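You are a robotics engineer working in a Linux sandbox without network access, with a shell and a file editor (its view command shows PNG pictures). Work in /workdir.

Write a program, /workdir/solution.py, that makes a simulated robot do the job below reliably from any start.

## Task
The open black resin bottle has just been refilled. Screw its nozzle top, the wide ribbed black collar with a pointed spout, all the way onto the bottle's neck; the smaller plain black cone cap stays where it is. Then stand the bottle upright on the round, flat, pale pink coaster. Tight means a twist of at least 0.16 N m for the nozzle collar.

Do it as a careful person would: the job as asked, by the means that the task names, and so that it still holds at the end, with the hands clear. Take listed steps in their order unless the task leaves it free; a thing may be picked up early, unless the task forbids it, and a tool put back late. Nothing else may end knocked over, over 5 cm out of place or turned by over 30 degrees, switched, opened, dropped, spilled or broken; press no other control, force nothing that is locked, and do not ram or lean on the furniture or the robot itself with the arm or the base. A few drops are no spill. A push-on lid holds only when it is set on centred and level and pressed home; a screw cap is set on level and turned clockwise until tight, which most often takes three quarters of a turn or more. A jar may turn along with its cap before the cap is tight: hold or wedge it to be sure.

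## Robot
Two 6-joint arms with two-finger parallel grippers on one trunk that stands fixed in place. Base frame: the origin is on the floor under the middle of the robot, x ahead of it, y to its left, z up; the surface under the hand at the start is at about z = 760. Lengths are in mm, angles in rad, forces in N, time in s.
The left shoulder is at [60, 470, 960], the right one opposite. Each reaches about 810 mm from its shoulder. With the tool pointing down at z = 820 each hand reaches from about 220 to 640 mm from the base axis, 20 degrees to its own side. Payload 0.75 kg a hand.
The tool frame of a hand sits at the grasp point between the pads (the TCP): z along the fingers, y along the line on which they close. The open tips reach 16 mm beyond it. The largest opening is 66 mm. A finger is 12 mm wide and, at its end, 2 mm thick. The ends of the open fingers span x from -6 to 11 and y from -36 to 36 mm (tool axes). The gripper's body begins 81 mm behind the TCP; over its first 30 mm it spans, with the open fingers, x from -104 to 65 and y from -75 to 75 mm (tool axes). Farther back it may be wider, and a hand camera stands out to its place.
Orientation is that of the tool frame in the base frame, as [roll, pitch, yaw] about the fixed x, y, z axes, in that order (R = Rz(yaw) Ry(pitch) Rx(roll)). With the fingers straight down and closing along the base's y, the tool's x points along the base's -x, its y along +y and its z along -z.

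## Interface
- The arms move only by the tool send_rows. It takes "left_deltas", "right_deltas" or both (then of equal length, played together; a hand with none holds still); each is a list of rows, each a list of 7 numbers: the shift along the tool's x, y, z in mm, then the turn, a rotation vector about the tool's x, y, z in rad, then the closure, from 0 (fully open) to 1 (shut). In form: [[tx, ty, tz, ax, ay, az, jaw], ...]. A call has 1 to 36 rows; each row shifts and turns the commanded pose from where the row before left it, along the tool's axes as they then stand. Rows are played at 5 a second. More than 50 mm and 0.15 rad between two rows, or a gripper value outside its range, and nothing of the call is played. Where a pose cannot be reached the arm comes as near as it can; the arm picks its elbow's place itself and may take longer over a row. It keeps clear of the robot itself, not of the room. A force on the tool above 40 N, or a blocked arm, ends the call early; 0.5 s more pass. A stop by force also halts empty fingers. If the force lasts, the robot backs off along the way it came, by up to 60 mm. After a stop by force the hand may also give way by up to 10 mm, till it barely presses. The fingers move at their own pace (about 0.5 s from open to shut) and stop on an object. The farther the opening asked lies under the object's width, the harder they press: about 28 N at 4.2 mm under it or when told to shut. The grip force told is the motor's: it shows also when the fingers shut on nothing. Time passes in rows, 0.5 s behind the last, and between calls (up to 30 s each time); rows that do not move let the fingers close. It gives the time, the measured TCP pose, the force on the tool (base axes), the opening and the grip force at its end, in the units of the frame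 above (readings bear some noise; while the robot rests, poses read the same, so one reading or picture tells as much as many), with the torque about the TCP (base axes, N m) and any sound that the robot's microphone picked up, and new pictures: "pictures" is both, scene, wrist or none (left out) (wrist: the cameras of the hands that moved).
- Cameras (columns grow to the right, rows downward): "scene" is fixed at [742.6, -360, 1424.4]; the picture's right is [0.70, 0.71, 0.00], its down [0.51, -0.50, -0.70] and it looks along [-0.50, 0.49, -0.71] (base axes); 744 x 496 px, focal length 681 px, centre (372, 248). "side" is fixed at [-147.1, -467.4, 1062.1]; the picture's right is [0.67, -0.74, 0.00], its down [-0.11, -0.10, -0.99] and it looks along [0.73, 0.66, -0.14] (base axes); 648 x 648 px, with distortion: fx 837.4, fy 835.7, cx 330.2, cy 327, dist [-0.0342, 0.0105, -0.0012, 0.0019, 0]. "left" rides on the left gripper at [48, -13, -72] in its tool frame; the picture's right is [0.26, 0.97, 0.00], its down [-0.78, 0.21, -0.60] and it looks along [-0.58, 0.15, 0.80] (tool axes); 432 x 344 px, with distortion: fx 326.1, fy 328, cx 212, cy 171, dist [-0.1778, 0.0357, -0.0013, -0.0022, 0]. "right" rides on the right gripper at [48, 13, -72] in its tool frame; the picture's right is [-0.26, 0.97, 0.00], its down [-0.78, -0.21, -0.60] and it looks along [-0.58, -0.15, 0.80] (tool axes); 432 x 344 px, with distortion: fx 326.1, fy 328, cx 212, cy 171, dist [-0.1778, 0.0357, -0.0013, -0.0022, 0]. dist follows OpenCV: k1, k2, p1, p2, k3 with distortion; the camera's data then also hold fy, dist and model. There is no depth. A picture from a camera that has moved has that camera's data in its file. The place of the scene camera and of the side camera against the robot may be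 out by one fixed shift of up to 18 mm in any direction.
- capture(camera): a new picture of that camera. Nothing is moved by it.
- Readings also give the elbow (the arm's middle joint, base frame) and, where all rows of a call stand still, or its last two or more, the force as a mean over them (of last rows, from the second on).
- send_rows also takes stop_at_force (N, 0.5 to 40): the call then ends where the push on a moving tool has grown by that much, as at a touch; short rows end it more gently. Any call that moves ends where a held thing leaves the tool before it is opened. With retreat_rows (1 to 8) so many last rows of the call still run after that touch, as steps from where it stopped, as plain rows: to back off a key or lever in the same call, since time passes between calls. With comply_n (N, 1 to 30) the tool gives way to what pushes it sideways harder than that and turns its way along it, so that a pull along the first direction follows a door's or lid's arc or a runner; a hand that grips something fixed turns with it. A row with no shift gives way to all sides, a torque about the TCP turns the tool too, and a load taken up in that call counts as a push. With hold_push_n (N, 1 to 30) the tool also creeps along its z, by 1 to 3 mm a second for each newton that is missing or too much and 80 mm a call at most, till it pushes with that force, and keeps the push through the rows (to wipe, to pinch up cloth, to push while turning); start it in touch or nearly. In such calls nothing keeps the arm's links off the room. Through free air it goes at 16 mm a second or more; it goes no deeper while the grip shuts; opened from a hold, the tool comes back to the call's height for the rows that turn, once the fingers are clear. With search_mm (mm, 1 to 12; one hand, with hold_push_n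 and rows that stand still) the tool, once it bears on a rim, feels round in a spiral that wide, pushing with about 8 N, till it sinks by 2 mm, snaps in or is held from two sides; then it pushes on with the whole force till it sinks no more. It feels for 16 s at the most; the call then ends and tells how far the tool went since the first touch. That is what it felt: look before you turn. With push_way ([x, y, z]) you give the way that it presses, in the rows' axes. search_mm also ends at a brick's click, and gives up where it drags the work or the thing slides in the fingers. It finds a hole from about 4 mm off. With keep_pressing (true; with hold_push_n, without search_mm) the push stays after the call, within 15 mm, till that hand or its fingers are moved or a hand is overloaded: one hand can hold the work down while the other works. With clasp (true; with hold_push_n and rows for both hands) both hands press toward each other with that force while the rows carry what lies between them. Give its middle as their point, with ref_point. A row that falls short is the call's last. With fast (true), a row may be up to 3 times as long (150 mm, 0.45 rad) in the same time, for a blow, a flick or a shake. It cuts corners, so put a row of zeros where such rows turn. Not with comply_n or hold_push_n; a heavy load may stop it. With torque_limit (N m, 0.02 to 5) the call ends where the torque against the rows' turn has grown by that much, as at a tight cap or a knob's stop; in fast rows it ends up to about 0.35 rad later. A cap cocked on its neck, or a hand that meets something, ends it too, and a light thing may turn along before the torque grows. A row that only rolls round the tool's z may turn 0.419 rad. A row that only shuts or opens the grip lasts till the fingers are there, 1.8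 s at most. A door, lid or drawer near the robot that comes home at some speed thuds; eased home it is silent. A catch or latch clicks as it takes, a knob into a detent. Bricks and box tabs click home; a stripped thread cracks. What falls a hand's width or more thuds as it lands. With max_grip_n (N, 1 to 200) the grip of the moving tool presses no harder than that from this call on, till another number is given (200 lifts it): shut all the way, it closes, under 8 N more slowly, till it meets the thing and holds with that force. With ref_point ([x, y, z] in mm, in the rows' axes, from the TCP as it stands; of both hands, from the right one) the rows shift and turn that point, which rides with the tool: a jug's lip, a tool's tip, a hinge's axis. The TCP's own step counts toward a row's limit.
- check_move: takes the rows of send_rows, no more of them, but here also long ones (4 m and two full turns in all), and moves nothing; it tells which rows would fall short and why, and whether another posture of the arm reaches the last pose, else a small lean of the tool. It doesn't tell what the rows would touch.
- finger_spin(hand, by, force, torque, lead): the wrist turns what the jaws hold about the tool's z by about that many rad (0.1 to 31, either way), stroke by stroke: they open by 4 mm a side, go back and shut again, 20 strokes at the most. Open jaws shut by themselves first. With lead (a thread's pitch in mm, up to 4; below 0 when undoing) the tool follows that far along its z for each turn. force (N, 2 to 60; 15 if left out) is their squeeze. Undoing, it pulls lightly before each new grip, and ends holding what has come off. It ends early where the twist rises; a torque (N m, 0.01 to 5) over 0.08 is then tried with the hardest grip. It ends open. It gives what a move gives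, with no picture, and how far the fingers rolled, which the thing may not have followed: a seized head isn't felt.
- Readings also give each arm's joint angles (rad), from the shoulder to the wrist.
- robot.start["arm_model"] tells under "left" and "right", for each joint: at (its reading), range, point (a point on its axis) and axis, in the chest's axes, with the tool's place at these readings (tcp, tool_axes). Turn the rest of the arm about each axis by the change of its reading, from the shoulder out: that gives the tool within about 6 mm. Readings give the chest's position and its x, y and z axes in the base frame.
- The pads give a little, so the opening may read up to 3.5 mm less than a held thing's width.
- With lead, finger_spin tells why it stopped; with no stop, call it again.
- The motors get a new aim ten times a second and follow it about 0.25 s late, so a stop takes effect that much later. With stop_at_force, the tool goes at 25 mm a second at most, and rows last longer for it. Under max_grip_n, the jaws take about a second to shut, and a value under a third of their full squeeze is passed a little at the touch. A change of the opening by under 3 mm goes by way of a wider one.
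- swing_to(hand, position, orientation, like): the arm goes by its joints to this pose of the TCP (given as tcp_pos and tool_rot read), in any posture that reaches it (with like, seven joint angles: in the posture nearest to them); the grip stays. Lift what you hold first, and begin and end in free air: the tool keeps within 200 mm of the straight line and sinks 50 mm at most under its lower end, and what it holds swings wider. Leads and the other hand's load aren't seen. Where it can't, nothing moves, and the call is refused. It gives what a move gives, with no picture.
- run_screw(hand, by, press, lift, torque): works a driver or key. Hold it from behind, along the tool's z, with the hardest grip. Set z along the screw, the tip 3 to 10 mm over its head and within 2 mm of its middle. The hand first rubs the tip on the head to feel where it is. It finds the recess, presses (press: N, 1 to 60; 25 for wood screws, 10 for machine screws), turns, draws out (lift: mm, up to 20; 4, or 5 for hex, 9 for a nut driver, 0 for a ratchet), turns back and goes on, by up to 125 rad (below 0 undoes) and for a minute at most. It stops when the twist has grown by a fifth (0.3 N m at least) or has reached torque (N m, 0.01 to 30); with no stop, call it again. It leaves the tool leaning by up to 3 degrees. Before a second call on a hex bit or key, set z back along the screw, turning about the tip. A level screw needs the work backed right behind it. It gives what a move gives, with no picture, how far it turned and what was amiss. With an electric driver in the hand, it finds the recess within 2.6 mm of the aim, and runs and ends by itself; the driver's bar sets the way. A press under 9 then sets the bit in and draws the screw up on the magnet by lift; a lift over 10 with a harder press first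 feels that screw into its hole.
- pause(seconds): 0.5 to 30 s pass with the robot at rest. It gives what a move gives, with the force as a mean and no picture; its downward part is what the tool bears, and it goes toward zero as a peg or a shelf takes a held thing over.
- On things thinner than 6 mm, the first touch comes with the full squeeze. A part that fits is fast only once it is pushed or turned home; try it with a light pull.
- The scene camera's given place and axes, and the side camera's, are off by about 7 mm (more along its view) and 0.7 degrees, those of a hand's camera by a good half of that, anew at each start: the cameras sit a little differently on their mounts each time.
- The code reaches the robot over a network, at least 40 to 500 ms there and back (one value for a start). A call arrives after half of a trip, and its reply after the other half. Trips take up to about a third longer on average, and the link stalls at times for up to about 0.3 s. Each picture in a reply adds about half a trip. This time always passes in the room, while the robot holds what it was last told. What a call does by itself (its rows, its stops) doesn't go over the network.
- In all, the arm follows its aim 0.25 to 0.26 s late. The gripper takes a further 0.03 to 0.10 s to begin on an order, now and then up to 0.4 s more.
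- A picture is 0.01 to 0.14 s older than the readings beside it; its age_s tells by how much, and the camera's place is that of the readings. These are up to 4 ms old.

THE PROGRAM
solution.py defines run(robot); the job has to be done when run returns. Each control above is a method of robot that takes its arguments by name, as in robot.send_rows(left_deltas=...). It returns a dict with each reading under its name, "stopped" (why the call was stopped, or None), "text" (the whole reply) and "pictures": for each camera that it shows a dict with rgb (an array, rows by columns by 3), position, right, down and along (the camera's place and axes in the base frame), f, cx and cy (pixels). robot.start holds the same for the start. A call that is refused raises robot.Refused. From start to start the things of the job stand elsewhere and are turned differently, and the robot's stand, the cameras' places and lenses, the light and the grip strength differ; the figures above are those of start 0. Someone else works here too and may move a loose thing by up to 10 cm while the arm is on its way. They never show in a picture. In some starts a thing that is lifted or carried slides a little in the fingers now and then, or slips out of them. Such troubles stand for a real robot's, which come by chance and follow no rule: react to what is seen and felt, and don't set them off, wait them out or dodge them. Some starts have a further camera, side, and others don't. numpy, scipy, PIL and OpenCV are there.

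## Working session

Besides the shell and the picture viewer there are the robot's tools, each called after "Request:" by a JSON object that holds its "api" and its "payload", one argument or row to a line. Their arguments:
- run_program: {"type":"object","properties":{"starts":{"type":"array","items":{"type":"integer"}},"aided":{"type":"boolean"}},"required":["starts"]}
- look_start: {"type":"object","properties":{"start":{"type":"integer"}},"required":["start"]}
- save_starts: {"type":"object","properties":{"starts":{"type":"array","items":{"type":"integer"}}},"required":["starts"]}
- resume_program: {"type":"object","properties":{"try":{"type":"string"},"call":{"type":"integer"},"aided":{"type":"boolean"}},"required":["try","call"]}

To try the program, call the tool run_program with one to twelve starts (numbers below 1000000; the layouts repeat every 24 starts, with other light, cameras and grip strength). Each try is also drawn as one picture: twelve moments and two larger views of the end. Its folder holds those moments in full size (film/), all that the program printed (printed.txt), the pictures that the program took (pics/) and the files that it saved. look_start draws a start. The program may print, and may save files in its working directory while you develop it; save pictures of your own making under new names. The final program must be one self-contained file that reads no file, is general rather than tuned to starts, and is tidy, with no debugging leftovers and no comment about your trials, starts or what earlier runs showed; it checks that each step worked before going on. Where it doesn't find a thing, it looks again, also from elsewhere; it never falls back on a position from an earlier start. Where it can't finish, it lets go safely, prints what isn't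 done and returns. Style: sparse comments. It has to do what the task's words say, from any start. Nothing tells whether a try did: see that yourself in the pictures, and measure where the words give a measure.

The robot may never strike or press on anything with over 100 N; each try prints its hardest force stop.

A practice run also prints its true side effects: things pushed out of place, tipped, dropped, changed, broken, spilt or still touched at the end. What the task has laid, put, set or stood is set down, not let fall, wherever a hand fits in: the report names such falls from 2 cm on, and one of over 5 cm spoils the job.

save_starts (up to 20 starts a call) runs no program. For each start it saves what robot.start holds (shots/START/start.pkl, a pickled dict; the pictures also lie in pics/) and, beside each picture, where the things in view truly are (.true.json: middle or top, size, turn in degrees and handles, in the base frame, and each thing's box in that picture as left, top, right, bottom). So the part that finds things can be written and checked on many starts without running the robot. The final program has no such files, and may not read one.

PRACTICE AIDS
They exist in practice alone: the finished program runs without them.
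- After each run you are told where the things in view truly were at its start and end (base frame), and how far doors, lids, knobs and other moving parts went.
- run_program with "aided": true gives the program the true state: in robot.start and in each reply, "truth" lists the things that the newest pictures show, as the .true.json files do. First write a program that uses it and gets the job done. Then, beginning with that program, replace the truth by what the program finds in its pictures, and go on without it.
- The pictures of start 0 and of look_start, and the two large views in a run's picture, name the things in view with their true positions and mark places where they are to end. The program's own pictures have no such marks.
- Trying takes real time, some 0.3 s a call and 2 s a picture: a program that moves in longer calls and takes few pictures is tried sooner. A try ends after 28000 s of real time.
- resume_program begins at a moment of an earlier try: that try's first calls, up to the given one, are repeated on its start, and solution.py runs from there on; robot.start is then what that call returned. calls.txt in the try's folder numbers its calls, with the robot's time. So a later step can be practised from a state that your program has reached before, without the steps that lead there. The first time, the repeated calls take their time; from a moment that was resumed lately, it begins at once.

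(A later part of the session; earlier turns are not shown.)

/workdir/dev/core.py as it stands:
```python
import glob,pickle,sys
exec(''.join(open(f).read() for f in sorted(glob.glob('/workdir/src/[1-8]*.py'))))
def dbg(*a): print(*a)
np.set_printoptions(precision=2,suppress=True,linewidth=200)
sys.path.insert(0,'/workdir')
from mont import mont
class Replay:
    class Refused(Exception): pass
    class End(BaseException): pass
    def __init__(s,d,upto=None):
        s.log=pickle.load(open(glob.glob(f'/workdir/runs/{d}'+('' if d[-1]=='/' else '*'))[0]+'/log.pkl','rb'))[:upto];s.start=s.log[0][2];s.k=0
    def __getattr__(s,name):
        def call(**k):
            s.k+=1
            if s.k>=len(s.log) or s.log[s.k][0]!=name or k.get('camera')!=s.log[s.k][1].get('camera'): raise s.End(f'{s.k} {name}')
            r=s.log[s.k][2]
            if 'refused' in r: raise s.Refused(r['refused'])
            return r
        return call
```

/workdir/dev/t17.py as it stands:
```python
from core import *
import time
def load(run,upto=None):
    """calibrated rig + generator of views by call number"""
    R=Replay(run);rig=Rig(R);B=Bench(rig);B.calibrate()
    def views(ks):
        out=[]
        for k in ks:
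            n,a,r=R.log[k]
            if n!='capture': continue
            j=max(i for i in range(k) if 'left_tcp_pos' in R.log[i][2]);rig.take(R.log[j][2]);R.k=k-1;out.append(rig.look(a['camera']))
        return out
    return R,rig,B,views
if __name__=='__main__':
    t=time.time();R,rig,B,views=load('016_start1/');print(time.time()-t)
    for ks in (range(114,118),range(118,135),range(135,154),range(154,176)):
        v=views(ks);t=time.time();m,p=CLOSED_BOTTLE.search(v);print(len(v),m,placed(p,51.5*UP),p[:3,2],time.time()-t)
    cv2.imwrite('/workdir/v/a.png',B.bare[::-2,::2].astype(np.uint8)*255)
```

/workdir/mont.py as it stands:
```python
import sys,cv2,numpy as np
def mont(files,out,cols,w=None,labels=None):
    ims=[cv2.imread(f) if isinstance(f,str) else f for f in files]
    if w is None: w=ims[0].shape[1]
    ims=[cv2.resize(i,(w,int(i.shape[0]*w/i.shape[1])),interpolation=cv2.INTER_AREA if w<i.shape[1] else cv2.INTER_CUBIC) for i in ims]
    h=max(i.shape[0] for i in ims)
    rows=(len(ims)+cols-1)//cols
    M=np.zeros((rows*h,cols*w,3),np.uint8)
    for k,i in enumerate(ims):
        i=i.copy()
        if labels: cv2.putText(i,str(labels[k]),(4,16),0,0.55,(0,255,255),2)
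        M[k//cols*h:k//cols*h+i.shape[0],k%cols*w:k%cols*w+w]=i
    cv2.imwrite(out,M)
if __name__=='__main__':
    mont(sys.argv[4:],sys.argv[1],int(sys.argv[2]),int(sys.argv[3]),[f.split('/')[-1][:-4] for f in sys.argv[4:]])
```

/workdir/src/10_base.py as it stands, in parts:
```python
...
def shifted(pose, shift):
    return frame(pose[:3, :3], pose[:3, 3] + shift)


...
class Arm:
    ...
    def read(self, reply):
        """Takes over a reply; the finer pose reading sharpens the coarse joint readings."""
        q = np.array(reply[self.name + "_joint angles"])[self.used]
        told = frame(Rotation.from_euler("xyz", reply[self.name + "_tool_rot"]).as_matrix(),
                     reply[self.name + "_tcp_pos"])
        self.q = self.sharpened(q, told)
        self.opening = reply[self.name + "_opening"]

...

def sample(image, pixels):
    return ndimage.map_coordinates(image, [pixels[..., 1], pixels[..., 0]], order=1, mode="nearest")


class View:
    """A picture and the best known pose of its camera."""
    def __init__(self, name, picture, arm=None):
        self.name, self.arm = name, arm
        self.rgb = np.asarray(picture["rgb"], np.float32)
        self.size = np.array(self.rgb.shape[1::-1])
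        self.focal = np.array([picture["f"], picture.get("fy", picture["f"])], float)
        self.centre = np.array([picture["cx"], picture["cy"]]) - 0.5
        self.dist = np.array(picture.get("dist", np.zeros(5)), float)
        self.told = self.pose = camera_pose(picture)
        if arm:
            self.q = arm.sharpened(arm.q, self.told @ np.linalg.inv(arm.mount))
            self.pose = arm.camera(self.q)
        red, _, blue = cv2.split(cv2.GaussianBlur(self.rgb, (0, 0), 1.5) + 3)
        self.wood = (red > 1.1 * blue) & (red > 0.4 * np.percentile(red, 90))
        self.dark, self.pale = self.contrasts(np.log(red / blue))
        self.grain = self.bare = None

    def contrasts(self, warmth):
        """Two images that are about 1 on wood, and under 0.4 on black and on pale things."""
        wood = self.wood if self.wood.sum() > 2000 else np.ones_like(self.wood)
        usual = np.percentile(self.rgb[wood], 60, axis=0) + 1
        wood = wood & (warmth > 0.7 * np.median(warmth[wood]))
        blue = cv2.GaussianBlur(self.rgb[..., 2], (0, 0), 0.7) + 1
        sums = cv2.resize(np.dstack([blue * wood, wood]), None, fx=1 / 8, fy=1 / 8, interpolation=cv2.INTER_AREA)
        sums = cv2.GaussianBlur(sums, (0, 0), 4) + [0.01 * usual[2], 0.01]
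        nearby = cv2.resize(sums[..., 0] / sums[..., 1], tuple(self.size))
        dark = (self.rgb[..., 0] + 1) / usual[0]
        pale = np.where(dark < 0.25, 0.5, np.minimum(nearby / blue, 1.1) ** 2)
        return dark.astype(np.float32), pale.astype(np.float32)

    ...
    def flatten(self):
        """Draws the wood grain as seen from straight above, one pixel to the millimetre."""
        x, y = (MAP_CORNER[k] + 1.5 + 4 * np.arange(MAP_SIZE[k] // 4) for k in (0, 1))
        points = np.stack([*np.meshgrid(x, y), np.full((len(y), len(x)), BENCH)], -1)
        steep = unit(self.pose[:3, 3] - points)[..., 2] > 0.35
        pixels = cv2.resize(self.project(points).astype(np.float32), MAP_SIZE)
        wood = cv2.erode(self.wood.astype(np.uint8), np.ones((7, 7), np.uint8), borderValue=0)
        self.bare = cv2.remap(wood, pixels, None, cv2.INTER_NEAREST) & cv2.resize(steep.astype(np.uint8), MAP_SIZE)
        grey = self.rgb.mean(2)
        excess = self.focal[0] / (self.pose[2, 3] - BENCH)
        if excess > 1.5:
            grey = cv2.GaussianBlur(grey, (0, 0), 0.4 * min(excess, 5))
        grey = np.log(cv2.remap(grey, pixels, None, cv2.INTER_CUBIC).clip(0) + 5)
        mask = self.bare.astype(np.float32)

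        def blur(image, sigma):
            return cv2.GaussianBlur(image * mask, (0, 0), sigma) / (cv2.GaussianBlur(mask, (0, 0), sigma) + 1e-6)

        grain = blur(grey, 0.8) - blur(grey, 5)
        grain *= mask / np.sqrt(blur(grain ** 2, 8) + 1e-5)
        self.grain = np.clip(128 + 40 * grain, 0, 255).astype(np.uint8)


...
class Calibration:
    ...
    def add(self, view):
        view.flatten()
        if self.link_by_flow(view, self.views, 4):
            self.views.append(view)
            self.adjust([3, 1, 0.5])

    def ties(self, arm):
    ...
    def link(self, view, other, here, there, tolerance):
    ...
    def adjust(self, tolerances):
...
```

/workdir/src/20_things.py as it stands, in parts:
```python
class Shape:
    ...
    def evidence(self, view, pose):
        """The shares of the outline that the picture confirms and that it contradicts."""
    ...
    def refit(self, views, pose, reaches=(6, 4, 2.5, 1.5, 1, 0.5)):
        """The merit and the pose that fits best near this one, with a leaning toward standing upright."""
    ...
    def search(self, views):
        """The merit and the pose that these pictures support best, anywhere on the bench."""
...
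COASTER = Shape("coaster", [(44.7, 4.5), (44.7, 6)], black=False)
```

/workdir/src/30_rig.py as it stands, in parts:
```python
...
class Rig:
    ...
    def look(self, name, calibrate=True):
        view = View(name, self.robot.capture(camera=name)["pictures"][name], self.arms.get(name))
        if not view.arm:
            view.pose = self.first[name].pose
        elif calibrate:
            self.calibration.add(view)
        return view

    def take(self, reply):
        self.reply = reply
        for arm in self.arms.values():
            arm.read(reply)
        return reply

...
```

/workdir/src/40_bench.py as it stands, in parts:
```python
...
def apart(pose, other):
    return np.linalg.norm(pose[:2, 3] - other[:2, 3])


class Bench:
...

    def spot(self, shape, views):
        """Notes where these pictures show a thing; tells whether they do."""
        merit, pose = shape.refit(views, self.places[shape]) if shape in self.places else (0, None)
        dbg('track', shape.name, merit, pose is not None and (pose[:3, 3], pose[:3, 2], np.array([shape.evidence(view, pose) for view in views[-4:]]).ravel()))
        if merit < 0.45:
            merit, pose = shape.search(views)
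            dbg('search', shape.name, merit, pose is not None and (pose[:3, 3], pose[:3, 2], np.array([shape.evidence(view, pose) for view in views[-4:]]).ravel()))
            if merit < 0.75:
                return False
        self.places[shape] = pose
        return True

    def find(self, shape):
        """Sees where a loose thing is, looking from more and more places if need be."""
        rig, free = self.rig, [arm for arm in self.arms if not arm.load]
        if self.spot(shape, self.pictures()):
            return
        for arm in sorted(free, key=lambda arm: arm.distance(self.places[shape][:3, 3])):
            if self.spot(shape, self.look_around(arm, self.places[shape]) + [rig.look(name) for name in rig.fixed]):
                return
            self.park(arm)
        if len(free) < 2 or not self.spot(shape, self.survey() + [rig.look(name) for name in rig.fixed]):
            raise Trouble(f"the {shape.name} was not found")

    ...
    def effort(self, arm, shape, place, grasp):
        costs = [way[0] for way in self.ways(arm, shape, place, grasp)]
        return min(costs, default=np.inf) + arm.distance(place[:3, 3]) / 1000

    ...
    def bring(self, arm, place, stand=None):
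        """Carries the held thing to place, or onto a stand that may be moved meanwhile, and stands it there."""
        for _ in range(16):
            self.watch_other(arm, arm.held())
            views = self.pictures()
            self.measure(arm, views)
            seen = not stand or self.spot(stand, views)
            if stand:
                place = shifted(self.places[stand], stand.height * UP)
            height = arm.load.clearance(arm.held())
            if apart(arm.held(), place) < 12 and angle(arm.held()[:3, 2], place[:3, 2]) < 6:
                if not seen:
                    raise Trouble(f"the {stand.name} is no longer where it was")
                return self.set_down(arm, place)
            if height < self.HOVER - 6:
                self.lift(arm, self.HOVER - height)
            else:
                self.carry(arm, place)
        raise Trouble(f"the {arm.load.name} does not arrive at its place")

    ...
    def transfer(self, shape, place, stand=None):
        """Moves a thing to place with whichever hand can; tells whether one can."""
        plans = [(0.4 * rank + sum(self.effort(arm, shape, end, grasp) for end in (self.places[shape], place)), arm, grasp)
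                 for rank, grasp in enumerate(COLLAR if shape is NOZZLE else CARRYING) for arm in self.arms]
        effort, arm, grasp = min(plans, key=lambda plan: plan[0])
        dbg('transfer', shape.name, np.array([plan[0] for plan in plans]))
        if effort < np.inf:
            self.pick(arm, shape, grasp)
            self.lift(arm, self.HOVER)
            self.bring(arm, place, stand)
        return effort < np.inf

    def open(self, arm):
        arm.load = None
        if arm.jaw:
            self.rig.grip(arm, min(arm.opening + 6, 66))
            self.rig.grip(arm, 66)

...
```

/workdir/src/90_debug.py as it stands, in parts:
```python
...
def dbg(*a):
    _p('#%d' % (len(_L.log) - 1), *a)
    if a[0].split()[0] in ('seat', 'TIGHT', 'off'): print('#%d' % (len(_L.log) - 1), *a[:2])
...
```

```bash
cd /workdir/dev; cat > t20.py <<'E'
import t17,core,io,contextlib
from t17 import *
# cache calibrated views (pose + picture) of runs
for run in sys.argv[1:]:
    with contextlib.redirect_stdout(io.StringIO()):
        R,rig,B,views=load(run+'/')
    tr=[t for n,a,r in R.log for t in r.get('truth') or [] if t['name']=='resin coaster'][0]
    out=[]
    k0=[k for k,(n,a,r) in enumerate(R.log) if n=='capture']
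    for k in k0:
        n,a,r=R.log[k]; nm=a['camera']
        j=max(i for i in range(k) if 'left_tcp_pos' in R.log[i][2]);rig.take(R.log[j][2]);R.k=k-1
        v=rig.look(nm,False); out.append((k,nm,r['pictures'][nm],v.pose))
    pickle.dump((tr['centre'],out),open(f'/workdir/dev/cache_{run}.pkl','wb'))
E
(python3 t20.py 018_start9 018_start10 016_start11 & python3 t20.py 018_start15 018_start22 016_start3; wait); cat > t21.py <<'E'
from core import *
import core
def mk(kb,kw,blur):
  def contrasts(self, warmth):
        wood = self.wood if self.wood.sum() > 2000 else np.ones_like(self.wood)
        usual = np.percentile(self.rgb[wood], 60, axis=0) + 1
        wood = wood & (warmth > 0.7 * np.median(warmth[wood]))
        soft = cv2.GaussianBlur(self.rgb, (0, 0), blur) + 1
        sums = cv2.resize(np.dstack([soft * wood[...,None], wood]), None, fx=1 / 8, fy=1 / 8, interpolation=cv2.INTER_AREA)
        sums = cv2.GaussianBlur(sums, (0, 0), 4) + 0.01*np.r_[usual, 1]
        red,_,blue = cv2.split(soft/cv2.resize(sums[..., :3] / sums[..., 3:], tuple(self.size)))
        dark = (self.rgb[..., 0] + 1) / usual[0]
        pale = np.where(dark < 0.25, 0.5, np.minimum(1 / blue, 1.1) ** kb*np.minimum(red/blue,1.05)**kw)
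        return dark.astype(np.float32), pale.astype(np.float32)
  return contrasts
for var in ((2,0,.7),(1,2,.7),(0.5,2.5,.7),(0,3,.7),(1,3,.7)):
  View.contrasts=mk(*var); print(var)
  for f in sorted(glob.glob('cache_*.pkl')):
    c,out=pickle.load(open(f,'rb')); vs=[]
    for k,nm,p,pose in out:
        v=View(nm,p); v.pose=pose; v.k=k; vs.append(v)
    m,p=COASTER.search(vs[:12]); 
    groups=[[vs[12]]]
    for v in vs[13:]:
        if v.k==groups[-1][-1].k+1 and v.name not in [u.name for u in groups[-1]]: groups[-1].append(v)
        else: groups.append([v])
    ms=[COASTER.refit([v for v in g if v.name!='side'],p) for g in groups if len(g)>2][-9:]
    wrong=max(COASTER.refit(groups[-1],shifted(p,[dx,dy,0]))[0] for dx,dy in ((30,0),(0,30),(-30,0),(0,-30),(150,0),(150,-90)))
    print('  ',f[6:-4],'%.1f'%m,p[:2,3]-c[:2],np.array([x[0] for x in ms]),'err %.1f'%max(apart(x[1],p) for x in ms),'wrong %.2f'%wrong)
E
timeout 560 python3 t21.py
```

```text
(2, 0, 0.7)
   016_start11 2.8 [4.72 2.57] [ 0.8   0.95  1.03  0.97 -0.17  0.13  0.98  1.12  1.2 ] err 2.1 wrong -1.30
   016_start3 5.7 [-6.56  2.5 ] [1.4  0.73 1.1  1.   1.   0.75 1.03 1.23] err 1.0 wrong -1.67
   018_start10 5.0 [-1.24 -1.06] [1.22 1.25 0.9  0.17 0.17 0.17 1.07 1.25 1.23] err 0.8 wrong -0.82
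   018_start15 6.8 [3.39 0.4 ] [1.   1.47 1.52 1.32 1.05 0.88 0.42 0.83 0.83] err 0.4 wrong 1.10
   018_start22 3.0 [-2.43 -0.9 ] [ 0.87  1.32  1.25  1.28 -0.03 -0.03  0.7   1.13  1.13] err 1.4 wrong -1.43
   018_start9 2.5 [0.61 2.72] [ 1.27  1.07  0.8   0.92  0.75 -0.2   1.27  1.17  1.18] err 1.1 wrong -0.48
(1, 2, 0.7)
   016_start11 2.6 [5.12 1.99] [0.73 0.75 0.73 0.73 0.05 0.32 0.78 0.88 0.88] err 3.1 wrong -1.27
   016_start3 5.1 [-6.33  2.95] [1.22 0.93 0.98 0.85 0.92 0.93 0.75 1.47] err 1.5 wrong -1.48
   018_start10 4.1 [-0.93 -0.44] [0.95 0.97 0.98 0.8  0.65 0.53 1.05 0.9  0.83] err 1.8 wrong -0.38
   018_start15 6.2 [2.93 0.38] [1.   1.58 1.65 1.5  1.2  1.2  0.45 1.   0.93] err 0.7 wrong 1.40
   018_start22 2.1 [-2.07 -0.09] [0.88 1.22 1.18 1.13 0.5  0.38 0.6  1.   1.02] err 1.5 wrong -1.27
   018_start9 2.0 [1.08 3.46] [0.83 0.85 0.72 0.97 0.87 0.35 1.03 0.78 0.83] err 2.2 wrong -0.22
(0.5, 2.5, 0.7)
   016_start11 2.6 [5.17 1.82] [0.7  0.75 0.73 0.72 0.07 0.32 0.77 0.78 0.83] err 3.3 wrong -1.30
   016_start3 4.8 [-6.37  3.06] [1.17 0.7  0.9  0.6  0.65 0.77 0.77 1.37] err 1.6 wrong -1.50
   018_start10 3.6 [-0.93 -0.13] [0.95 0.93 0.95 0.72 0.55 0.55 0.83 0.82 0.83] err 1.9 wrong -0.30
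   018_start15 5.5 [2.78 0.36] [1.   1.53 1.55 1.33 1.22 1.18 0.43 0.95 0.93] err 1.0 wrong 0.35
   018_start22 2.0 [-2.52  0.24] [0.87 1.17 1.18 1.05 0.53 0.5  0.57 0.98 0.97] err 1.5 wrong -0.92
   018_start9 1.9 [1.38 3.35] [0.78 0.78 0.68 0.82 0.78 0.37 0.95 0.75 0.77] err 2.2 wrong 0.07
(0, 3, 0.7)
   016_start11 2.3 [5.02 1.62] [0.67 0.75 0.73 0.7  0.07 0.33 0.77 0.75 0.8 ] err 3.5 wrong -1.23
   016_start3 4.5 [-6.4   3.22] [1.07 0.62 0.88 0.57 0.57 0.65 0.77 1.32] err 1.8 wrong -1.50
   018_start10 3.3 [-0.84  0.13] [0.92 0.92 0.83 0.65 0.53 0.57 0.75 0.68 0.68] err 1.9 wrong -0.27
   018_start15 5.4 [2.92 0.49] [0.92 1.47 1.38 1.23 1.12 1.08 0.43 0.98 1.  ] err 1.0 wrong -1.27
   018_start22 1.9 [-2.57  0.45] [0.83 1.02 0.95 0.92 0.67 0.53 0.62 0.88 0.83] err 1.4 wrong -0.98
   018_start9 1.7 [1.54 3.49] [0.77 0.78 0.65 0.78 0.72 0.33 0.9  0.75 0.73] err 2.3 wrong 0.18
(1, 3, 0.7)
   016_start11 2.4 [5.03 1.65] [0.82 0.75 0.73 0.7  0.08 0.33 0.75 0.75 0.83] err 3.4 wrong -1.30
   016_start3 4.5 [-6.14  3.08] [1.07 0.65 0.88 0.57 0.58 0.7  0.73 1.32] err 1.6 wrong -1.45
   018_start10 3.5 [-0.94 -0.02] [0.93 0.93 0.88 0.82 0.57 0.63 0.87 0.75 0.68] err 2.2 wrong -0.33
   018_start15 5.2 [3.01 0.4 ] [0.95 1.58 1.32 1.33 1.15 1.22 0.65 1.13 1.13] err 0.8 wrong -1.30
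   018_start22 1.8 [-2.57  0.24] [0.87 1.17 1.18 1.08 0.65 0.63 0.62 0.95 0.93] err 1.5 wrong -1.12
   018_start9 1.8 [1.18 3.81] [0.8  0.78 0.87 0.85 0.82 0.42 0.88 0.77 0.73] err 2.5 wrong 0.13
```

```bash
cd /workdir/dev; sed -i 's|pale = np.where(dark < 0.25, 0.5, np.minimum(1 / blue, 1.1) \*\* kb\*np.minimum(red/blue,1.05)\*\*kw)|pale = np.where(dark < 0.25, 0.5, np.minimum(blue**-2, np.clip((1.05*red/blue)**kw,kb,1.2)))|; s|for var in .*|for var in ((.4,3,.7),(.42,4,.7),(.5,4,.7)):|' t21.py; timeout 560 python3 t21.py
```

```text
(0.4, 3, 0.7)
   016_start11 2.4 [5.76 2.38] [0.73 0.78 0.77 0.77 0.03 0.32 0.8  0.87 0.88] err 2.9 wrong -1.18
   016_start3 5.0 [-6.45  3.07] [1.27 0.95 0.93 0.9  0.93 0.77 0.8  1.4 ] err 1.3 wrong -1.42
   018_start10 3.7 [-0.98 -0.24] [0.98 1.   0.83 0.6  0.5  0.45 0.8  0.87 0.88] err 1.6 wrong -0.28
   018_start15 5.8 [2.69 0.41] [1.   1.6  1.68 1.57 1.22 0.95 0.47 1.   0.95] err 0.8 wrong 1.35
   018_start22 2.0 [-2.48  0.32] [0.83 1.05 1.   1.02 0.5  0.53 0.58 1.   1.02] err 0.9 wrong -1.00
   018_start9 1.8 [1.34 3.5 ] [0.83 0.8  0.6  0.8  0.75 0.32 0.92 0.78 0.73] err 2.3 wrong -0.07
(0.42, 4, 0.7)
   016_start11 2.3 [5.67 2.  ] [0.78 0.75 0.73 0.73 0.07 0.3  0.82 0.83 0.88] err 3.1 wrong -1.22
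   016_start3 4.5 [-6.21  3.18] [1.2  0.8  0.87 0.62 0.65 0.68 0.88 1.35] err 1.4 wrong -1.48
   018_start10 3.2 [-0.96  0.19] [0.92 0.95 0.77 0.55 0.45 0.6  0.8  0.72 0.73] err 2.2 wrong -0.28
   018_start15 5.1 [2.88 0.56] [0.93 1.5  1.52 1.28 1.17 1.18 0.5  1.15 1.12] err 0.8 wrong -1.28
   018_start22 1.8 [-2.63  0.51] [0.85 0.9  0.92 0.98 0.63 0.58 0.67 0.98 1.03] err 1.2 wrong -1.08
   018_start9 1.7 [1.54 3.68] [0.8  0.8  0.67 0.82 0.77 0.33 0.92 0.82 0.8 ] err 2.5 wrong -0.35
(0.5, 4, 0.7)
   016_start11 2.2 [5.09 1.88] [0.7  0.77 0.85 0.8  0.03 0.28 0.9  0.73 0.8 ] err 2.9 wrong -1.10
   016_start3 4.9 [-6.4   3.12] [1.27 0.9  0.87 0.88 0.9  0.93 0.8  1.25] err 1.4 wrong -1.47
   018_start10 3.3 [-1.47  0.46] [0.92 0.92 0.8  0.48 0.47 0.42 0.83 0.78 0.77] err 2.2 wrong -0.48
   018_start15 5.0 [3.22 0.68] [0.9  1.5  1.43 1.22 1.17 0.95 0.43 0.93 0.92] err 0.6 wrong 1.23
   018_start22 1.9 [-2.64  0.5 ] [0.82 0.97 0.92 1.05 0.52 0.3  0.63 1.03 1.02] err 1.6 wrong 1.42
   018_start9 1.8 [1.12 4.23] [0.77 0.78 0.68 0.85 0.85 0.33 0.88 0.72 0.82] err 3.1 wrong -0.40
```

```bash
cd /workdir/dev; sed -i 's|np.minimum(blue\*\*-2, np.clip((1.05\*red/blue)\*\*kw,kb,1.2)))|np.minimum(blue**-2, np.where(red<kw*blue,kb,1.2)))|; s|for var in .*|for var in ((.58,.8,.7),(.58,.86,.7),(.4,.8,.7)):|' t21.py; timeout 560 python3 t21.py
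```

```text
(0.58, 0.8, 0.7)
   016_start11 3.1 [4.88 2.52] [0.98 0.88 0.98 0.93 0.05 0.32 0.93 1.13 1.17] err 2.2 wrong -1.30
   016_start3 5.5 [-6.59  2.66] [1.38 0.92 1.18 0.93 0.95 0.98 1.   1.3 ] err 1.0 wrong -1.57
   018_start10 5.2 [-1.29 -0.91] [1.25 1.22 1.07 0.67 0.62 0.38 1.1  1.23 1.17] err 1.0 wrong -0.65
   018_start15 6.8 [3.28 0.45] [1.   1.65 1.68 1.5  1.22 0.92 0.53 1.07 1.05] err 0.4 wrong 1.43
   018_start22 3.0 [-2.47 -0.6 ] [0.87 1.33 1.28 1.27 0.38 0.32 0.78 1.02 1.05] err 1.8 wrong 1.52
   018_start9 2.3 [0.59 3.07] [1.1  0.98 0.77 0.97 0.9  0.38 1.3  1.12 1.12] err 1.4 wrong -0.32
(0.58, 0.86, 0.7)
   016_start11 2.6 [5.26 2.37] [0.87 0.8  0.87 0.87 0.05 0.3  0.9  0.98 1.03] err 2.5 wrong -1.23
   016_start3 5.2 [-6.56  2.82] [1.37 0.92 1.12 0.92 0.92 0.92 1.   1.38] err 1.1 wrong -1.48
   018_start10 4.3 [-1.2  -0.69] [1.02 1.03 0.97 0.65 0.62 0.43 0.88 0.95 0.88] err 1.2 wrong -0.57
   018_start15 6.3 [3.18 0.47] [1.   1.62 1.65 1.48 1.23 0.95 0.53 1.05 1.12] err 0.4 wrong 1.48
   018_start22 2.5 [-2.3  -0.16] [0.8  1.2  1.08 1.13 0.57 0.4  0.68 1.05 1.08] err 2.0 wrong -1.30
   018_start9 2.0 [0.93 3.47] [0.93 0.93 0.72 0.95 0.93 0.42 1.03 0.83 0.85] err 2.0 wrong -0.33
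(0.4, 0.8, 0.7)
   016_start11 2.9 [5.27 2.39] [1.03 0.85 0.9  0.82 0.07 0.32 0.85 1.08 1.03] err 2.5 wrong -1.27
   016_start3 5.2 [-6.57  2.78] [1.37 0.93 1.1  0.88 0.9  0.98 1.02 1.53] err 1.1 wrong -1.45
   018_start10 4.5 [-1.2  -0.68] [1.12 1.03 1.07 0.82 0.65 0.68 1.12 1.08 1.03] err 1.4 wrong -0.05
   018_start15 6.4 [3.02 0.39] [1.   1.68 1.75 1.6  1.28 1.1  0.63 1.32 1.35] err 0.5 wrong -1.28
   018_start22 2.9 [-2.42 -0.33] [0.9  1.33 1.22 1.17 0.6  0.57 0.75 1.05 1.03] err 1.8 wrong -1.28
   018_start9 2.0 [0.94 2.88] [0.98 0.93 0.73 0.85 0.77 0.45 1.15 0.92 0.9 ] err 1.5 wrong 0.08
```

```bash
cd /workdir && cat > dev/ed.py <<'E'
def sub(f,a,b):
    f='/workdir/src/'+{'1':'10_base.py','2':'20_things.py','3':'30_rig.py','4':'40_bench.py','5':'50_job.py','9':'90_debug.py'}[str(f)]
    s=open(f).read(); assert s.count(a)==1,(f,a,s.count(a)); open(f,'w').write(s.replace(a,b))
E
cd dev && python3 - <<'E'
from ed import sub
sub(1,'''        self.rgb = np.asarray(picture["rgb"], np.float32)
''','''        self.rgb = np.asarray(picture["rgb"], np.uint8)
''')
sub(1,'''        red, _, blue = cv2.split(cv2.GaussianBlur(self.rgb, (0, 0), 1.5) + 3)
''','''        red, _, blue = cv2.split(blurred(self.rgb, 1.5) + 3)
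''')
sub(1,'''        blue = cv2.GaussianBlur(self.rgb[..., 2], (0, 0), 0.7) + 1
        sums = cv2.resize(np.dstack([blue * wood, wood]), None, fx=1 / 8, fy=1 / 8, interpolation=cv2.INTER_AREA)
        sums = cv2.GaussianBlur(sums, (0, 0), 4) + [0.01 * usual[2], 0.01]
        nearby = cv2.resize(sums[..., 0] / sums[..., 1], tuple(self.size))
        dark = (self.rgb[..., 0] + 1) / usual[0]
        pale = np.where(dark < 0.25, 0.5, np.minimum(nearby / blue, 1.1) ** 2)
''','''        colour = blurred(self.rgb, 0.7) + 1
        sums = np.dstack([colour * wood[..., None], wood])
        sums = blurred(cv2.resize(sums, None, fx=1 / 8, fy=1 / 8, interpolation=cv2.INTER_AREA), 4)
        sums = sums + 0.01 * np.r_[usual, 1]
        red, _, blue = cv2.split(colour / cv2.resize(sums[..., :3] / sums[..., 3:], tuple(self.size)))
        dark = (self.rgb[..., 0] + 1.0) / usual[0]
        pale = np.where(dark < 0.25, 0.5, np.minimum(blue ** -2, np.where(red < 0.8 * blue, 0.44, 1.2)))
''')
sub(1,'''def sample(image, pixels):''','''def blurred(image, sigma):
    return cv2.GaussianBlur(image.astype(np.float32), (0, 0), sigma)


def sample(image, pixels):''')
sub(1,'''        grey = self.rgb.mean(2)
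''','''        grey = self.rgb.mean(2, dtype=np.float32)
''')
sub(1,'cv2.GaussianBlur(grey, (0, 0), 0.4 * min(excess, 5))','blurred(grey, 0.4 * min(excess, 5))')
sub(1,'return cv2.GaussianBlur(image * mask, (0, 0), sigma) / (cv2.GaussianBlur(mask, (0, 0), sigma) + 1e-6)','return blurred(image * mask, sigma) / (blurred(mask, sigma) + 1e-6)')
sub(1,'''            self.views.append(view)
            self.adjust([3, 1, 0.5])
''','''            self.views = self.views[:16] + self.views[16:][-19:] + [view]
            self.links = [link for link in self.links if link[0] in self.views and link[1] in self.views]
            self.adjust([3, 1, 0.5])
''')
s=open('/workdir/src/40_bench.py').read()
a=s.index('    def spot(self'); b=s.index('    def find(self')
s=s[:a]+'''    def spot(self, shape, views, enough=0.45):
        """Notes where these pictures show a thing; tells whether they do."""
        merit, pose = shape.refit(views, self.places[shape]) if shape in self.places else (0, None)
        dbg('track', shape.name, merit, pose is not None and (pose[:3, 3], pose[:3, 2], np.array([shape.evidence(view, pose) for view in views[-4:]]).ravel()))
        if merit < 0.45:
            best, pose = shape.search(views)
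            dbg('search', shape.name, best, pose is not None and (pose[:3, 3], pose[:3, 2], np.array([shape.evidence(view, pose) for view in views[-4:]]).ravel()))
            if best < 0.75:
                return merit > enough
        self.places[shape] = pose
        return True

'''+s[b:]
open('/workdir/src/40_bench.py','w').write(s)
sub(4,'seen = not stand or self.spot(stand, views)','seen = not stand or self.spot(stand, views, enough=0)')
sub(4,'''        plans = [(0.4 * rank + sum(self.effort(arm, shape, end, grasp) for end in (self.places[shape], place)), arm, grasp)
                 for rank, grasp in enumerate(COLLAR if shape is NOZZLE else CARRYING) for arm in self.arms]
''','''        plans = [(0.4 * rank + self.effort(arm, shape, self.places[shape], grasp)
                  + 2 * self.effort(arm, shape, place, grasp), arm, grasp)
                 for rank, grasp in enumerate(COLLAR if shape is NOZZLE else CARRYING) for arm in self.arms]
''')
E
cat > t23.py <<'E'
from core import *
import json
for s in range(40):
    st=pickle.load(open(f'/workdir/shots/{s}/start.pkl','rb'))
    tr={}
    for f in glob.glob(f'/workdir/shots/{s}/pics/*.true.json'):
        j=json.load(open(f)); j=j if isinstance(j,list) else j.get('things',j)
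        for t in j: tr[t['name']]=np.array(t.get('centre') or t.get('middle'))
    v=View('scene',st['pictures']['scene']); m,p=COASTER.search([v])
    print(s,'%.2f'%m,None if p is None else np.round(p[:2,3]-tr['resin coaster'][:2]),end=' | ')
E
python3 t23.py; cd ..; sh b.sh
```

```text
0 0.82 [ 0. 14.] | 1 0.62 [ 1. -9.] | 2 0.47 [5. 7.] | 3 0.95 [19.  8.] | 4 0.90 [-13. -11.] | 5 0.42 [-13.   8.] | 6 0.52 [-20.  13.] | 7 0.57 [-3. 18.] | 8 1.00 [-14.   7.] | 9 0.57 [-8. -6.] | 10 0.42 [ 7. 13.] | 11 0.38 [ 9. 36.] | 12 0.42 [8. 9.] | 13 0.48 [-6. 30.] | 14 0.70 [4. 0.] | 15 0.45 [  3. -12.] | 16 0.98 [ 8. -8.] | 17 0.53 [-19.  -8.] | 18 0.45 [ 9. 17.] | 19 0.85 [-9.  1.] | 20 0.98 [1. 8.] | 21 0.93 [5. 4.] | 22 0.65 [ -5. -12.] | 23 0.97 [ 7. -5.] | 24 0.38 [ -1. -16.] | 25 0.52 [ -4. -12.] | 26 0.83 [7. 7.] | 27 1.00 [-5.  4.] | 28 0.57 [ 207. -225.] | 29 0.35 [-24. -14.] | 30 0.53 [ 256. -380.] | 31 0.50 [-22.   7.] | 32 0.47 [-10.   9.] | 33 0.82 [10.  2.] | 34 1.00 [5. 3.] | 35 0.38 [24. 14.] | 36 1.00 [ 8. -9.] | 37 0.90 [6. 1.] | 38 1.00 [12.  2.] | 39 0.78 [-1.  3.] | 
```

Request:
{"api": "run_program", "payload": {
  "starts": [60,64,65,69,71,72]
}}

```text
start 60: the program ran to its end; ended at 300 s after 161 calls; force stops 0; side effects: none; picture: runs/019_start60/film.png
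truly, at the start (base frame, mm): resin bottle middle [364.0, 1.0, 811.0], turned 105.0 degrees; resin coaster middle [442.0, 146.0, 763.0], turned -59.0 degrees; nozzle collar middle [450.0, -170.0, 794.0], turned -90.0 degrees; agate palette middle [555.0, 81.0, 763.0], turned -90.0 degrees; flower earring middle [553.0, 18.0, 769.0], turned -90.0 degrees; round silicone mould middle [548.0, 0.0, 765.0], turned -90.0 degrees; flower earring middle [550.0, -18.0, 769.0], turned -90.0 degrees; pointed cap middle [620.0, -165.0, 784.0], turned -90.0 degrees
truly, at the end (base frame, mm): resin bottle middle [442.0, 145.0, 817.0], turned 122.0 degrees; resin coaster middle [442.0, 146.0, 763.0], turned -59.0 degrees; nozzle collar middle [442.0, 145.0, 888.0], turned 39.0 degrees; torch button middle [572.0, -385.0, 773.0], slid to -0.0 (shut 0.0, open 2.0); finished ring middle [614.0, -292.0, 765.0], turned -10.0 degrees; trinket dish middle [615.0, -275.0, 767.0], turned -90.0 degrees; finished ring middle [615.0, -257.0, 765.0], turned -70.0 degrees; curing torch middle [620.0, -385.0, 773.0], turned 0.0 degrees; agate palette middle [555.0, 81.0, 763.0], turned -90.0 degrees; pointed cap middle [620.0, -165.0, 784.0], turned -90.0 degrees
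truly, parts that move: torch button slides from 0 (shut) to 2 (open) mm: -0 at the start, -0 to -0 on the way, -0 at the end; pink flower case lid turns from 0 (shut) to 125 (open) degrees: -0 at the start, -0 to -0 on the way, -0 at the end; tweezer leaf turns from 0 (shut) to 5 (open) degrees: -0 at the start, -0 to -0 on the way, -0 at the end; white flower case lid turns from 0 (shut) to 125 (open) degrees: -0 at the start, -0 to -0 on the way, -0 at the end
#60 seat [-0.27 -0.74 -0.09]
#94 TIGHT after 1.50 turns [0.28 0.34 0.36]
#105 off centre 165.03217425943666
#157 off centre 0.8128023575130497
The nozzle top is tight and the bottle stands on the coaster.
calls 161 real 650 cpu 82

start 64: the program ran to its end; ended at 339 s after 166 calls; force stops 0; side effects: none; picture: runs/019_start64/film.png
truly, at the start (base frame, mm): resin bottle middle [347.0, -39.0, 811.0], turned -123.0 degrees; resin coaster middle [369.0, 153.0, 763.0], turned 166.0 degrees; nozzle collar middle [450.0, -120.0, 794.0], turned -90.0 degrees; pointed cap middle [620.0, -115.0, 784.0], turned -90.0 degrees; finished ring middle [615.0, -207.0, 765.0], turned -70.0 degrees; trinket dish middle [615.0, -225.0, 767.0], turned -90.0 degrees; torch button middle [572.0, -335.0, 773.0], slid to -0.0 (shut 0.0, open 2.0); finished ring middle [614.0, -242.0, 765.0], turned -10.0 degrees; curing torch middle [620.0, -335.0, 773.0], turned 0.0 degrees; round silicone mould middle [650.0, 50.0, 765.0], turned -90.0 degrees; flower earring middle [655.0, 68.0, 769.0], turned -90.0 degrees; flower earring middle [652.0, 32.0, 769.0], turned -90.0 degrees; agate palette middle [657.0, 131.0, 763.0], turned -90.0 degrees; tweezers middle [620.0, 272.0, 764.0], turned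 7.0 degrees; tweezer leaf middle [611.0, 276.0, 764.0], turned to -0.0 degrees (shut 0.0, open 5.0); mixing cup middle [720.0, -185.0, 780.0], turned -90.0 degrees
truly, at the end (base frame, mm): resin bottle middle [368.0, 153.0, 817.0], turned -116.0 degrees; resin coaster middle [369.0, 153.0, 763.0], turned 166.0 degrees; nozzle collar middle [368.0, 153.0, 888.0], turned 16.0 degrees; torch button middle [572.0, -335.0, 773.0], slid to -0.0 (shut 0.0, open 2.0); dried floret middle [592.0, 336.0, 764.0], turned -90.0 degrees; dried floret middle [591.0, 350.0, 764.0], turned -90.0 degrees; dried floret middle [604.0, 329.0, 764.0], turned -90.0 degrees; dried floret middle [604.0, 343.0, 764.0], turned -90.0 degrees; flower dish middle [605.0, 345.0, 767.0], turned -90.0 degrees; tweezer leaf middle [611.0, 276.0, 764.0], turned to -0.0 degrees (shut 0.0, open 5.0); tweezers middle [620.0, 272.0, 764.0], turned 7.0 degrees; curing torch middle [620.0, -335.0, 773.0], turned 0.0 degrees; finished ring middle [614.0, -242.0, 765.0], turned -10.0 degrees; dried floret middle [620.0, 335.0, 764.0], turned -90.0 degrees; trinket dish middle [615.0, -225.0, 767.0], turned -90.0 degrees; pink flower case lid middle [599.0, 455.0, 775.0], turned to -0.0 degrees (shut 0.0, open 125.0)
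truly, parts that move: torch button slides from 0 (shut) to 2 (open) mm: -0 at the start, -0 to -0 on the way, -0 at the end; tweezer leaf turns from 0 (shut) to 5 (open) degrees: -0 at the start, -0 to -0 on the way, -0 at the end; pink flower case lid turns from 0 (shut) to 125 (open) degrees: -0 at the start, -0 to -0 on the way, -0 at the end
#61 seat [ 0.36 -0.48  1.11]
#90 TIGHT after 1.52 turns [0.3  0.35 0.4 ]
#101 off centre 195.14380599916876
#162 off centre 1.8484880193153719
The nozzle top is tight and the bottle stands on the coaster.
calls 166 real 792 cpu 112

start 65: the program ran to its end; ended at 354 s after 179 calls; force stops 3, the hardest at 40 N; side effects: none; picture: runs/019_start65/film.png
truly, at the start (base frame, mm): resin bottle middle [367.0, -40.0, 811.0], turned 162.0 degrees; resin coaster middle [406.0, 157.0, 763.0], turned -91.0 degrees; nozzle collar middle [500.0, -70.0, 794.0], turned -90.0 degrees; flower earring middle [592.0, 82.0, 769.0], turned -90.0 degrees; round silicone mould middle [590.0, 100.0, 765.0], turned -90.0 degrees; flower earring middle [595.0, 118.0, 769.0], turned -90.0 degrees; agate palette middle [597.0, 181.0, 763.0], turned -90.0 degrees; torch button middle [622.0, -285.0, 773.0], slid to -0.0 (shut 0.0, open 2.0); finished ring middle [665.0, -157.0, 765.0], turned -70.0 degrees; trinket dish middle [665.0, -175.0, 767.0], turned -90.0 degrees; finished ring middle [664.0, -192.0, 765.0], turned -10.0 degrees; pointed cap middle [670.0, -65.0, 784.0], turned -90.0 degrees; curing torch middle [670.0, -285.0, 773.0], turned 0.0 degrees
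truly, at the end (base frame, mm): resin bottle middle [366.0, -40.0, 811.0], turned 163.0 degrees; resin coaster middle [406.0, 157.0, 763.0], turned -91.0 degrees; torch button middle [622.0, -285.0, 773.0], slid to -0.0 (shut 0.0, open 2.0); agate palette middle [597.0, 181.0, 763.0], turned -90.0 degrees; flower earring middle [595.0, 118.0, 769.0], turned -90.0 degrees; round silicone mould middle [590.0, 100.0, 765.0], turned -90.0 degrees; flower earring middle [592.0, 82.0, 769.0], turned -90.0 degrees; tweezer leaf middle [661.0, 326.0, 764.0], turned to -0.0 degrees (shut 0.0, open 5.0); tweezers middle [670.0, 322.0, 764.0], turned 7.0 degrees; curing torch middle [670.0, -285.0, 773.0], turned 0.0 degrees
truly, parts that move: torch button slides from 0 (shut) to 2 (open) mm: -0 at the start, -0 to -0 on the way, -0 at the end; tweezer leaf turns from 0 (shut) to 5 (open) degrees: -0 at the start, -0 to -0 on the way, -0 at the end; heat gun switch slides from 0 (shut) to 10 (open) mm: -0 at the start, -0 to -0 on the way, -0 at the end
Letting go, as the right hand was stopped: stopped in row 6 (right hand): the force on the tool passed its limit at 40 N (the readings are from after the stop); the commanded pose is now the measured one.
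Letting go, as no hand has a way to the nozzle top.
Letting go, as no hand has a way to the nozzle top.
Letting go, as no hand has a way to the nozzle top.
Letting go, as no hand has a way to the nozzle top.
Letting go, as no hand has a way to the nozzle top.
Letting go, as no hand has a way to the nozzle top.
Letting go, as no hand has a way to the nozzle top.
Not done: screwing the nozzle top on and standing the bottle on the coaster.
calls 179 real 827 cpu 211

start 69: the program ran to its end; ended at 364 s after 204 calls; force stops 0; side effects: none; picture: runs/019_start69/film.png
truly, at the start (base frame, mm): resin bottle middle [441.0, -105.0, 811.0], turned -54.0 degrees; resin coaster middle [381.0, 119.0, 763.0], turned -163.0 degrees; nozzle collar middle [450.0, -170.0, 794.0], turned -90.0 degrees; torch button middle [572.0, -385.0, 773.0], slid to -0.0 (shut 0.0, open 2.0); finished ring middle [614.0, -292.0, 765.0], turned -10.0 degrees; trinket dish middle [615.0, -275.0, 767.0], turned -90.0 degrees; finished ring middle [615.0, -257.0, 765.0], turned -70.0 degrees; curing torch middle [620.0, -385.0, 773.0], turned 0.0 degrees; pointed cap middle [620.0, -165.0, 784.0], turned -90.0 degrees; mixing cup middle [720.0, -235.0, 780.0], turned -90.0 degrees; tweezers middle [620.0, 222.0, 764.0], turned 7.0 degrees; tweezer leaf middle [611.0, 226.0, 764.0], turned to -0.0 degrees (shut 0.0, open 5.0); mixing cup middle [750.0, -290.0, 780.0], turned -90.0 degrees; heat gun switch middle [705.0, -521.0, 816.0], slid to -0.0 (shut 0.0, open 10.0); agate palette middle [657.0, 81.0, 763.0], turned -90.0 degrees; flower dish middle [605.0, 295.0, 767.0], turned -90.0 degrees
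truly, at the end (base frame, mm): resin bottle middle [379.0, 119.0, 817.0], turned -48.0 degrees; resin coaster middle [381.0, 119.0, 763.0], turned -163.0 degrees; nozzle collar middle [379.0, 119.0, 888.0], turned -67.0 degrees; torch button middle [572.0, -385.0, 773.0], slid to -0.0 (shut 0.0, open 2.0); finished ring middle [614.0, -292.0, 765.0], turned -10.0 degrees; trinket dish middle [615.0, -275.0, 767.0], turned -90.0 degrees; finished ring middle [615.0, -257.0, 765.0], turned -70.0 degrees; curing torch middle [620.0, -385.0, 773.0], turned 0.0 degrees; pointed cap middle [620.0, -165.0, 784.0], turned -90.0 degrees
truly, parts that move: torch button slides from 0 (shut) to 2 (open) mm: -0 at the start, -0 to -0 on the way, -0 at the end; tweezer leaf turns from 0 (shut) to 5 (open) degrees: -0 at the start, -0 to -0 on the way, -0 at the end; heat gun switch slides from 0 (shut) to 10 (open) mm: -0 at the start, -0 to -0 on the way, -0 at the end; white flower case lid turns from 0 (shut) to 125 (open) degrees: -0 at the start, -0 to -0 on the way, -0 at the end; pink flower case lid turns from 0 (shut) to 125 (open) degrees: -0 at the start, -0 to -0 on the way, -0 at the end
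#97 seat [ 0.77 -0.    0.5 ]
#128 TIGHT after 1.50 turns [0.24 0.45 0.14]
#139 off centre 231.1971220887654
#200 off centre 2.2602896303105924
The nozzle top is tight and the bottle stands on the coaster.
calls 204 real 791 cpu 114

start 71: the program ran to its end; ended at 413 s after 236 calls; force stops 0; side effects: none; picture: runs/019_start71/film.png
truly, at the start (base frame, mm): resin bottle middle [497.0, -34.0, 811.0], turned 71.0 degrees; resin coaster middle [358.0, 160.0, 763.0], turned 177.0 degrees; nozzle collar middle [450.0, -120.0, 794.0], turned -90.0 degrees; pointed cap middle [620.0, -115.0, 784.0], turned -90.0 degrees; finished ring middle [615.0, -207.0, 765.0], turned -70.0 degrees; trinket dish middle [615.0, -225.0, 767.0], turned -90.0 degrees; finished ring middle [614.0, -242.0, 765.0], turned -10.0 degrees; tweezers middle [620.0, 272.0, 764.0], turned 7.0 degrees; tweezer leaf middle [611.0, 276.0, 764.0], turned to -0.0 degrees (shut 0.0, open 5.0); flower earring middle [652.0, 117.0, 769.0], turned -90.0 degrees; round silicone mould middle [650.0, 135.0, 765.0], turned -90.0 degrees; flower earring middle [655.0, 153.0, 769.0], turned -90.0 degrees; agate palette middle [657.0, 216.0, 763.0], turned -90.0 degrees; flower dish middle [605.0, 345.0, 767.0], turned -90.0 degrees; curing torch middle [620.0, -335.0, 773.0], turned 0.0 degrees; mixing cup middle [720.0, -185.0, 780.0], turned -90.0 degrees
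truly, at the end (base frame, mm): resin bottle middle [356.0, 160.0, 817.0], turned 68.0 degrees; resin coaster middle [358.0, 160.0, 763.0], turned 177.0 degrees; nozzle collar middle [356.0, 160.0, 888.0], turned -20.0 degrees; torch button middle [572.0, -335.0, 773.0], slid to -0.0 (shut 0.0, open 2.0); flower dish middle [605.0, 345.0, 767.0], turned -90.0 degrees; tweezer leaf middle [611.0, 276.0, 764.0], turned to -0.0 degrees (shut 0.0, open 5.0); tweezers middle [620.0, 272.0, 764.0], turned 7.0 degrees; curing torch middle [620.0, -335.0, 773.0], turned 0.0 degrees; finished ring middle [614.0, -242.0, 765.0], turned -10.0 degrees; trinket dish middle [615.0, -225.0, 767.0], turned -90.0 degrees; finished ring middle [615.0, -207.0, 765.0], turned -70.0 degrees; pointed cap middle [620.0, -115.0, 784.0], turned -90.0 degrees; agate palette middle [657.0, 216.0, 763.0], turned -90.0 degrees
truly, parts that move: tweezer leaf turns from 0 (shut) to 5 (open) degrees: -0 at the start, -0 to -0 on the way, -0 at the end; pink flower case lid turns from 0 (shut) to 125 (open) degrees: -0 at the start, -0 to -0 on the way, -0 at the end; torch button slides from 0 (shut) to 2 (open) mm: -0 at the start, -0 to -0 on the way, -0 at the end
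#107 seat [1.25 0.39 0.66]
#137 TIGHT after 1.51 turns [0.28 0.3  0.3 ]
#148 off centre 182.58539396872982
Letting go, as the closed bottle has moved.
#170 off centre 183.04705778225957
#232 off centre 2.599320293680454
The nozzle top is tight and the bottle stands on the coaster.
calls 236 real 915 cpu 129

start 72: the program ran to its end; ended at 320 s after 179 calls; force stops 0; side effects: none; picture: runs/019_start72/film.png
truly, at the start (base frame, mm): resin bottle middle [427.0, -85.0, 811.0], turned 18.0 degrees; resin coaster middle [500.0, 193.0, 763.0], turned -74.0 degrees; nozzle collar middle [500.0, -170.0, 794.0], turned -90.0 degrees; flower earring middle [574.0, -18.0, 769.0], turned -90.0 degrees; round silicone mould middle [572.0, 0.0, 765.0], turned -90.0 degrees; flower earring middle [577.0, 18.0, 769.0], turned -90.0 degrees; pointed cap middle [670.0, -165.0, 784.0], turned -90.0 degrees; agate palette middle [579.0, 81.0, 763.0], turned -90.0 degrees; finished ring middle [665.0, -257.0, 765.0], turned -70.0 degrees; trinket dish middle [665.0, -275.0, 767.0], turned -90.0 degrees; finished ring middle [664.0, -292.0, 765.0], turned -10.0 degrees; curing torch middle [670.0, -385.0, 773.0], turned 0.0 degrees; tweezers middle [670.0, 222.0, 764.0], turned 7.0 degrees; tweezer leaf middle [661.0, 226.0, 764.0], turned to -0.0 degrees (shut 0.0, open 5.0); mixing cup middle [770.0, -235.0, 780.0], turned -90.0 degrees; flower dish middle [655.0, 295.0, 767.0], turned -90.0 degrees
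truly, at the end (base frame, mm): resin bottle middle [499.0, 191.0, 817.0], turned 39.0 degrees; resin coaster middle [500.0, 193.0, 763.0], turned -74.0 degrees; nozzle collar middle [499.0, 191.0, 888.0], turned -106.0 degrees; torch button middle [622.0, -385.0, 773.0], slid to -0.0 (shut 0.0, open 2.0); flower dish middle [655.0, 295.0, 767.0], turned -90.0 degrees; agate palette middle [579.0, 81.0, 763.0], turned -90.0 degrees; pink flower case lid middle [649.0, 405.0, 775.0], turned to -0.0 degrees (shut 0.0, open 125.0)
truly, parts that move: tweezer leaf turns from 0 (shut) to 5 (open) degrees: -0 at the start, -0 to -0 on the way, -0 at the end; torch button slides from 0 (shut) to 2 (open) mm: -0 at the start, -0 to -0 on the way, -0 at the end; pink flower case lid turns from 0 (shut) to 125 (open) degrees: -0 at the start, -0 to -0 on the way, -0 at the end; white flower case lid turns from 0 (shut) to 125 (open) degrees: -0 at the start, -0 to -0 on the way, -0 at the end
#66 seat [ 0.04 -0.27  0.75]
#96 TIGHT after 1.51 turns [0.43 0.68 0.59]
#107 off centre 288.207374885445
#175 off centre 1.1171687750707526
The nozzle top is tight and the bottle stands on the coaster.
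calls 179 real 729 cpu 91
```

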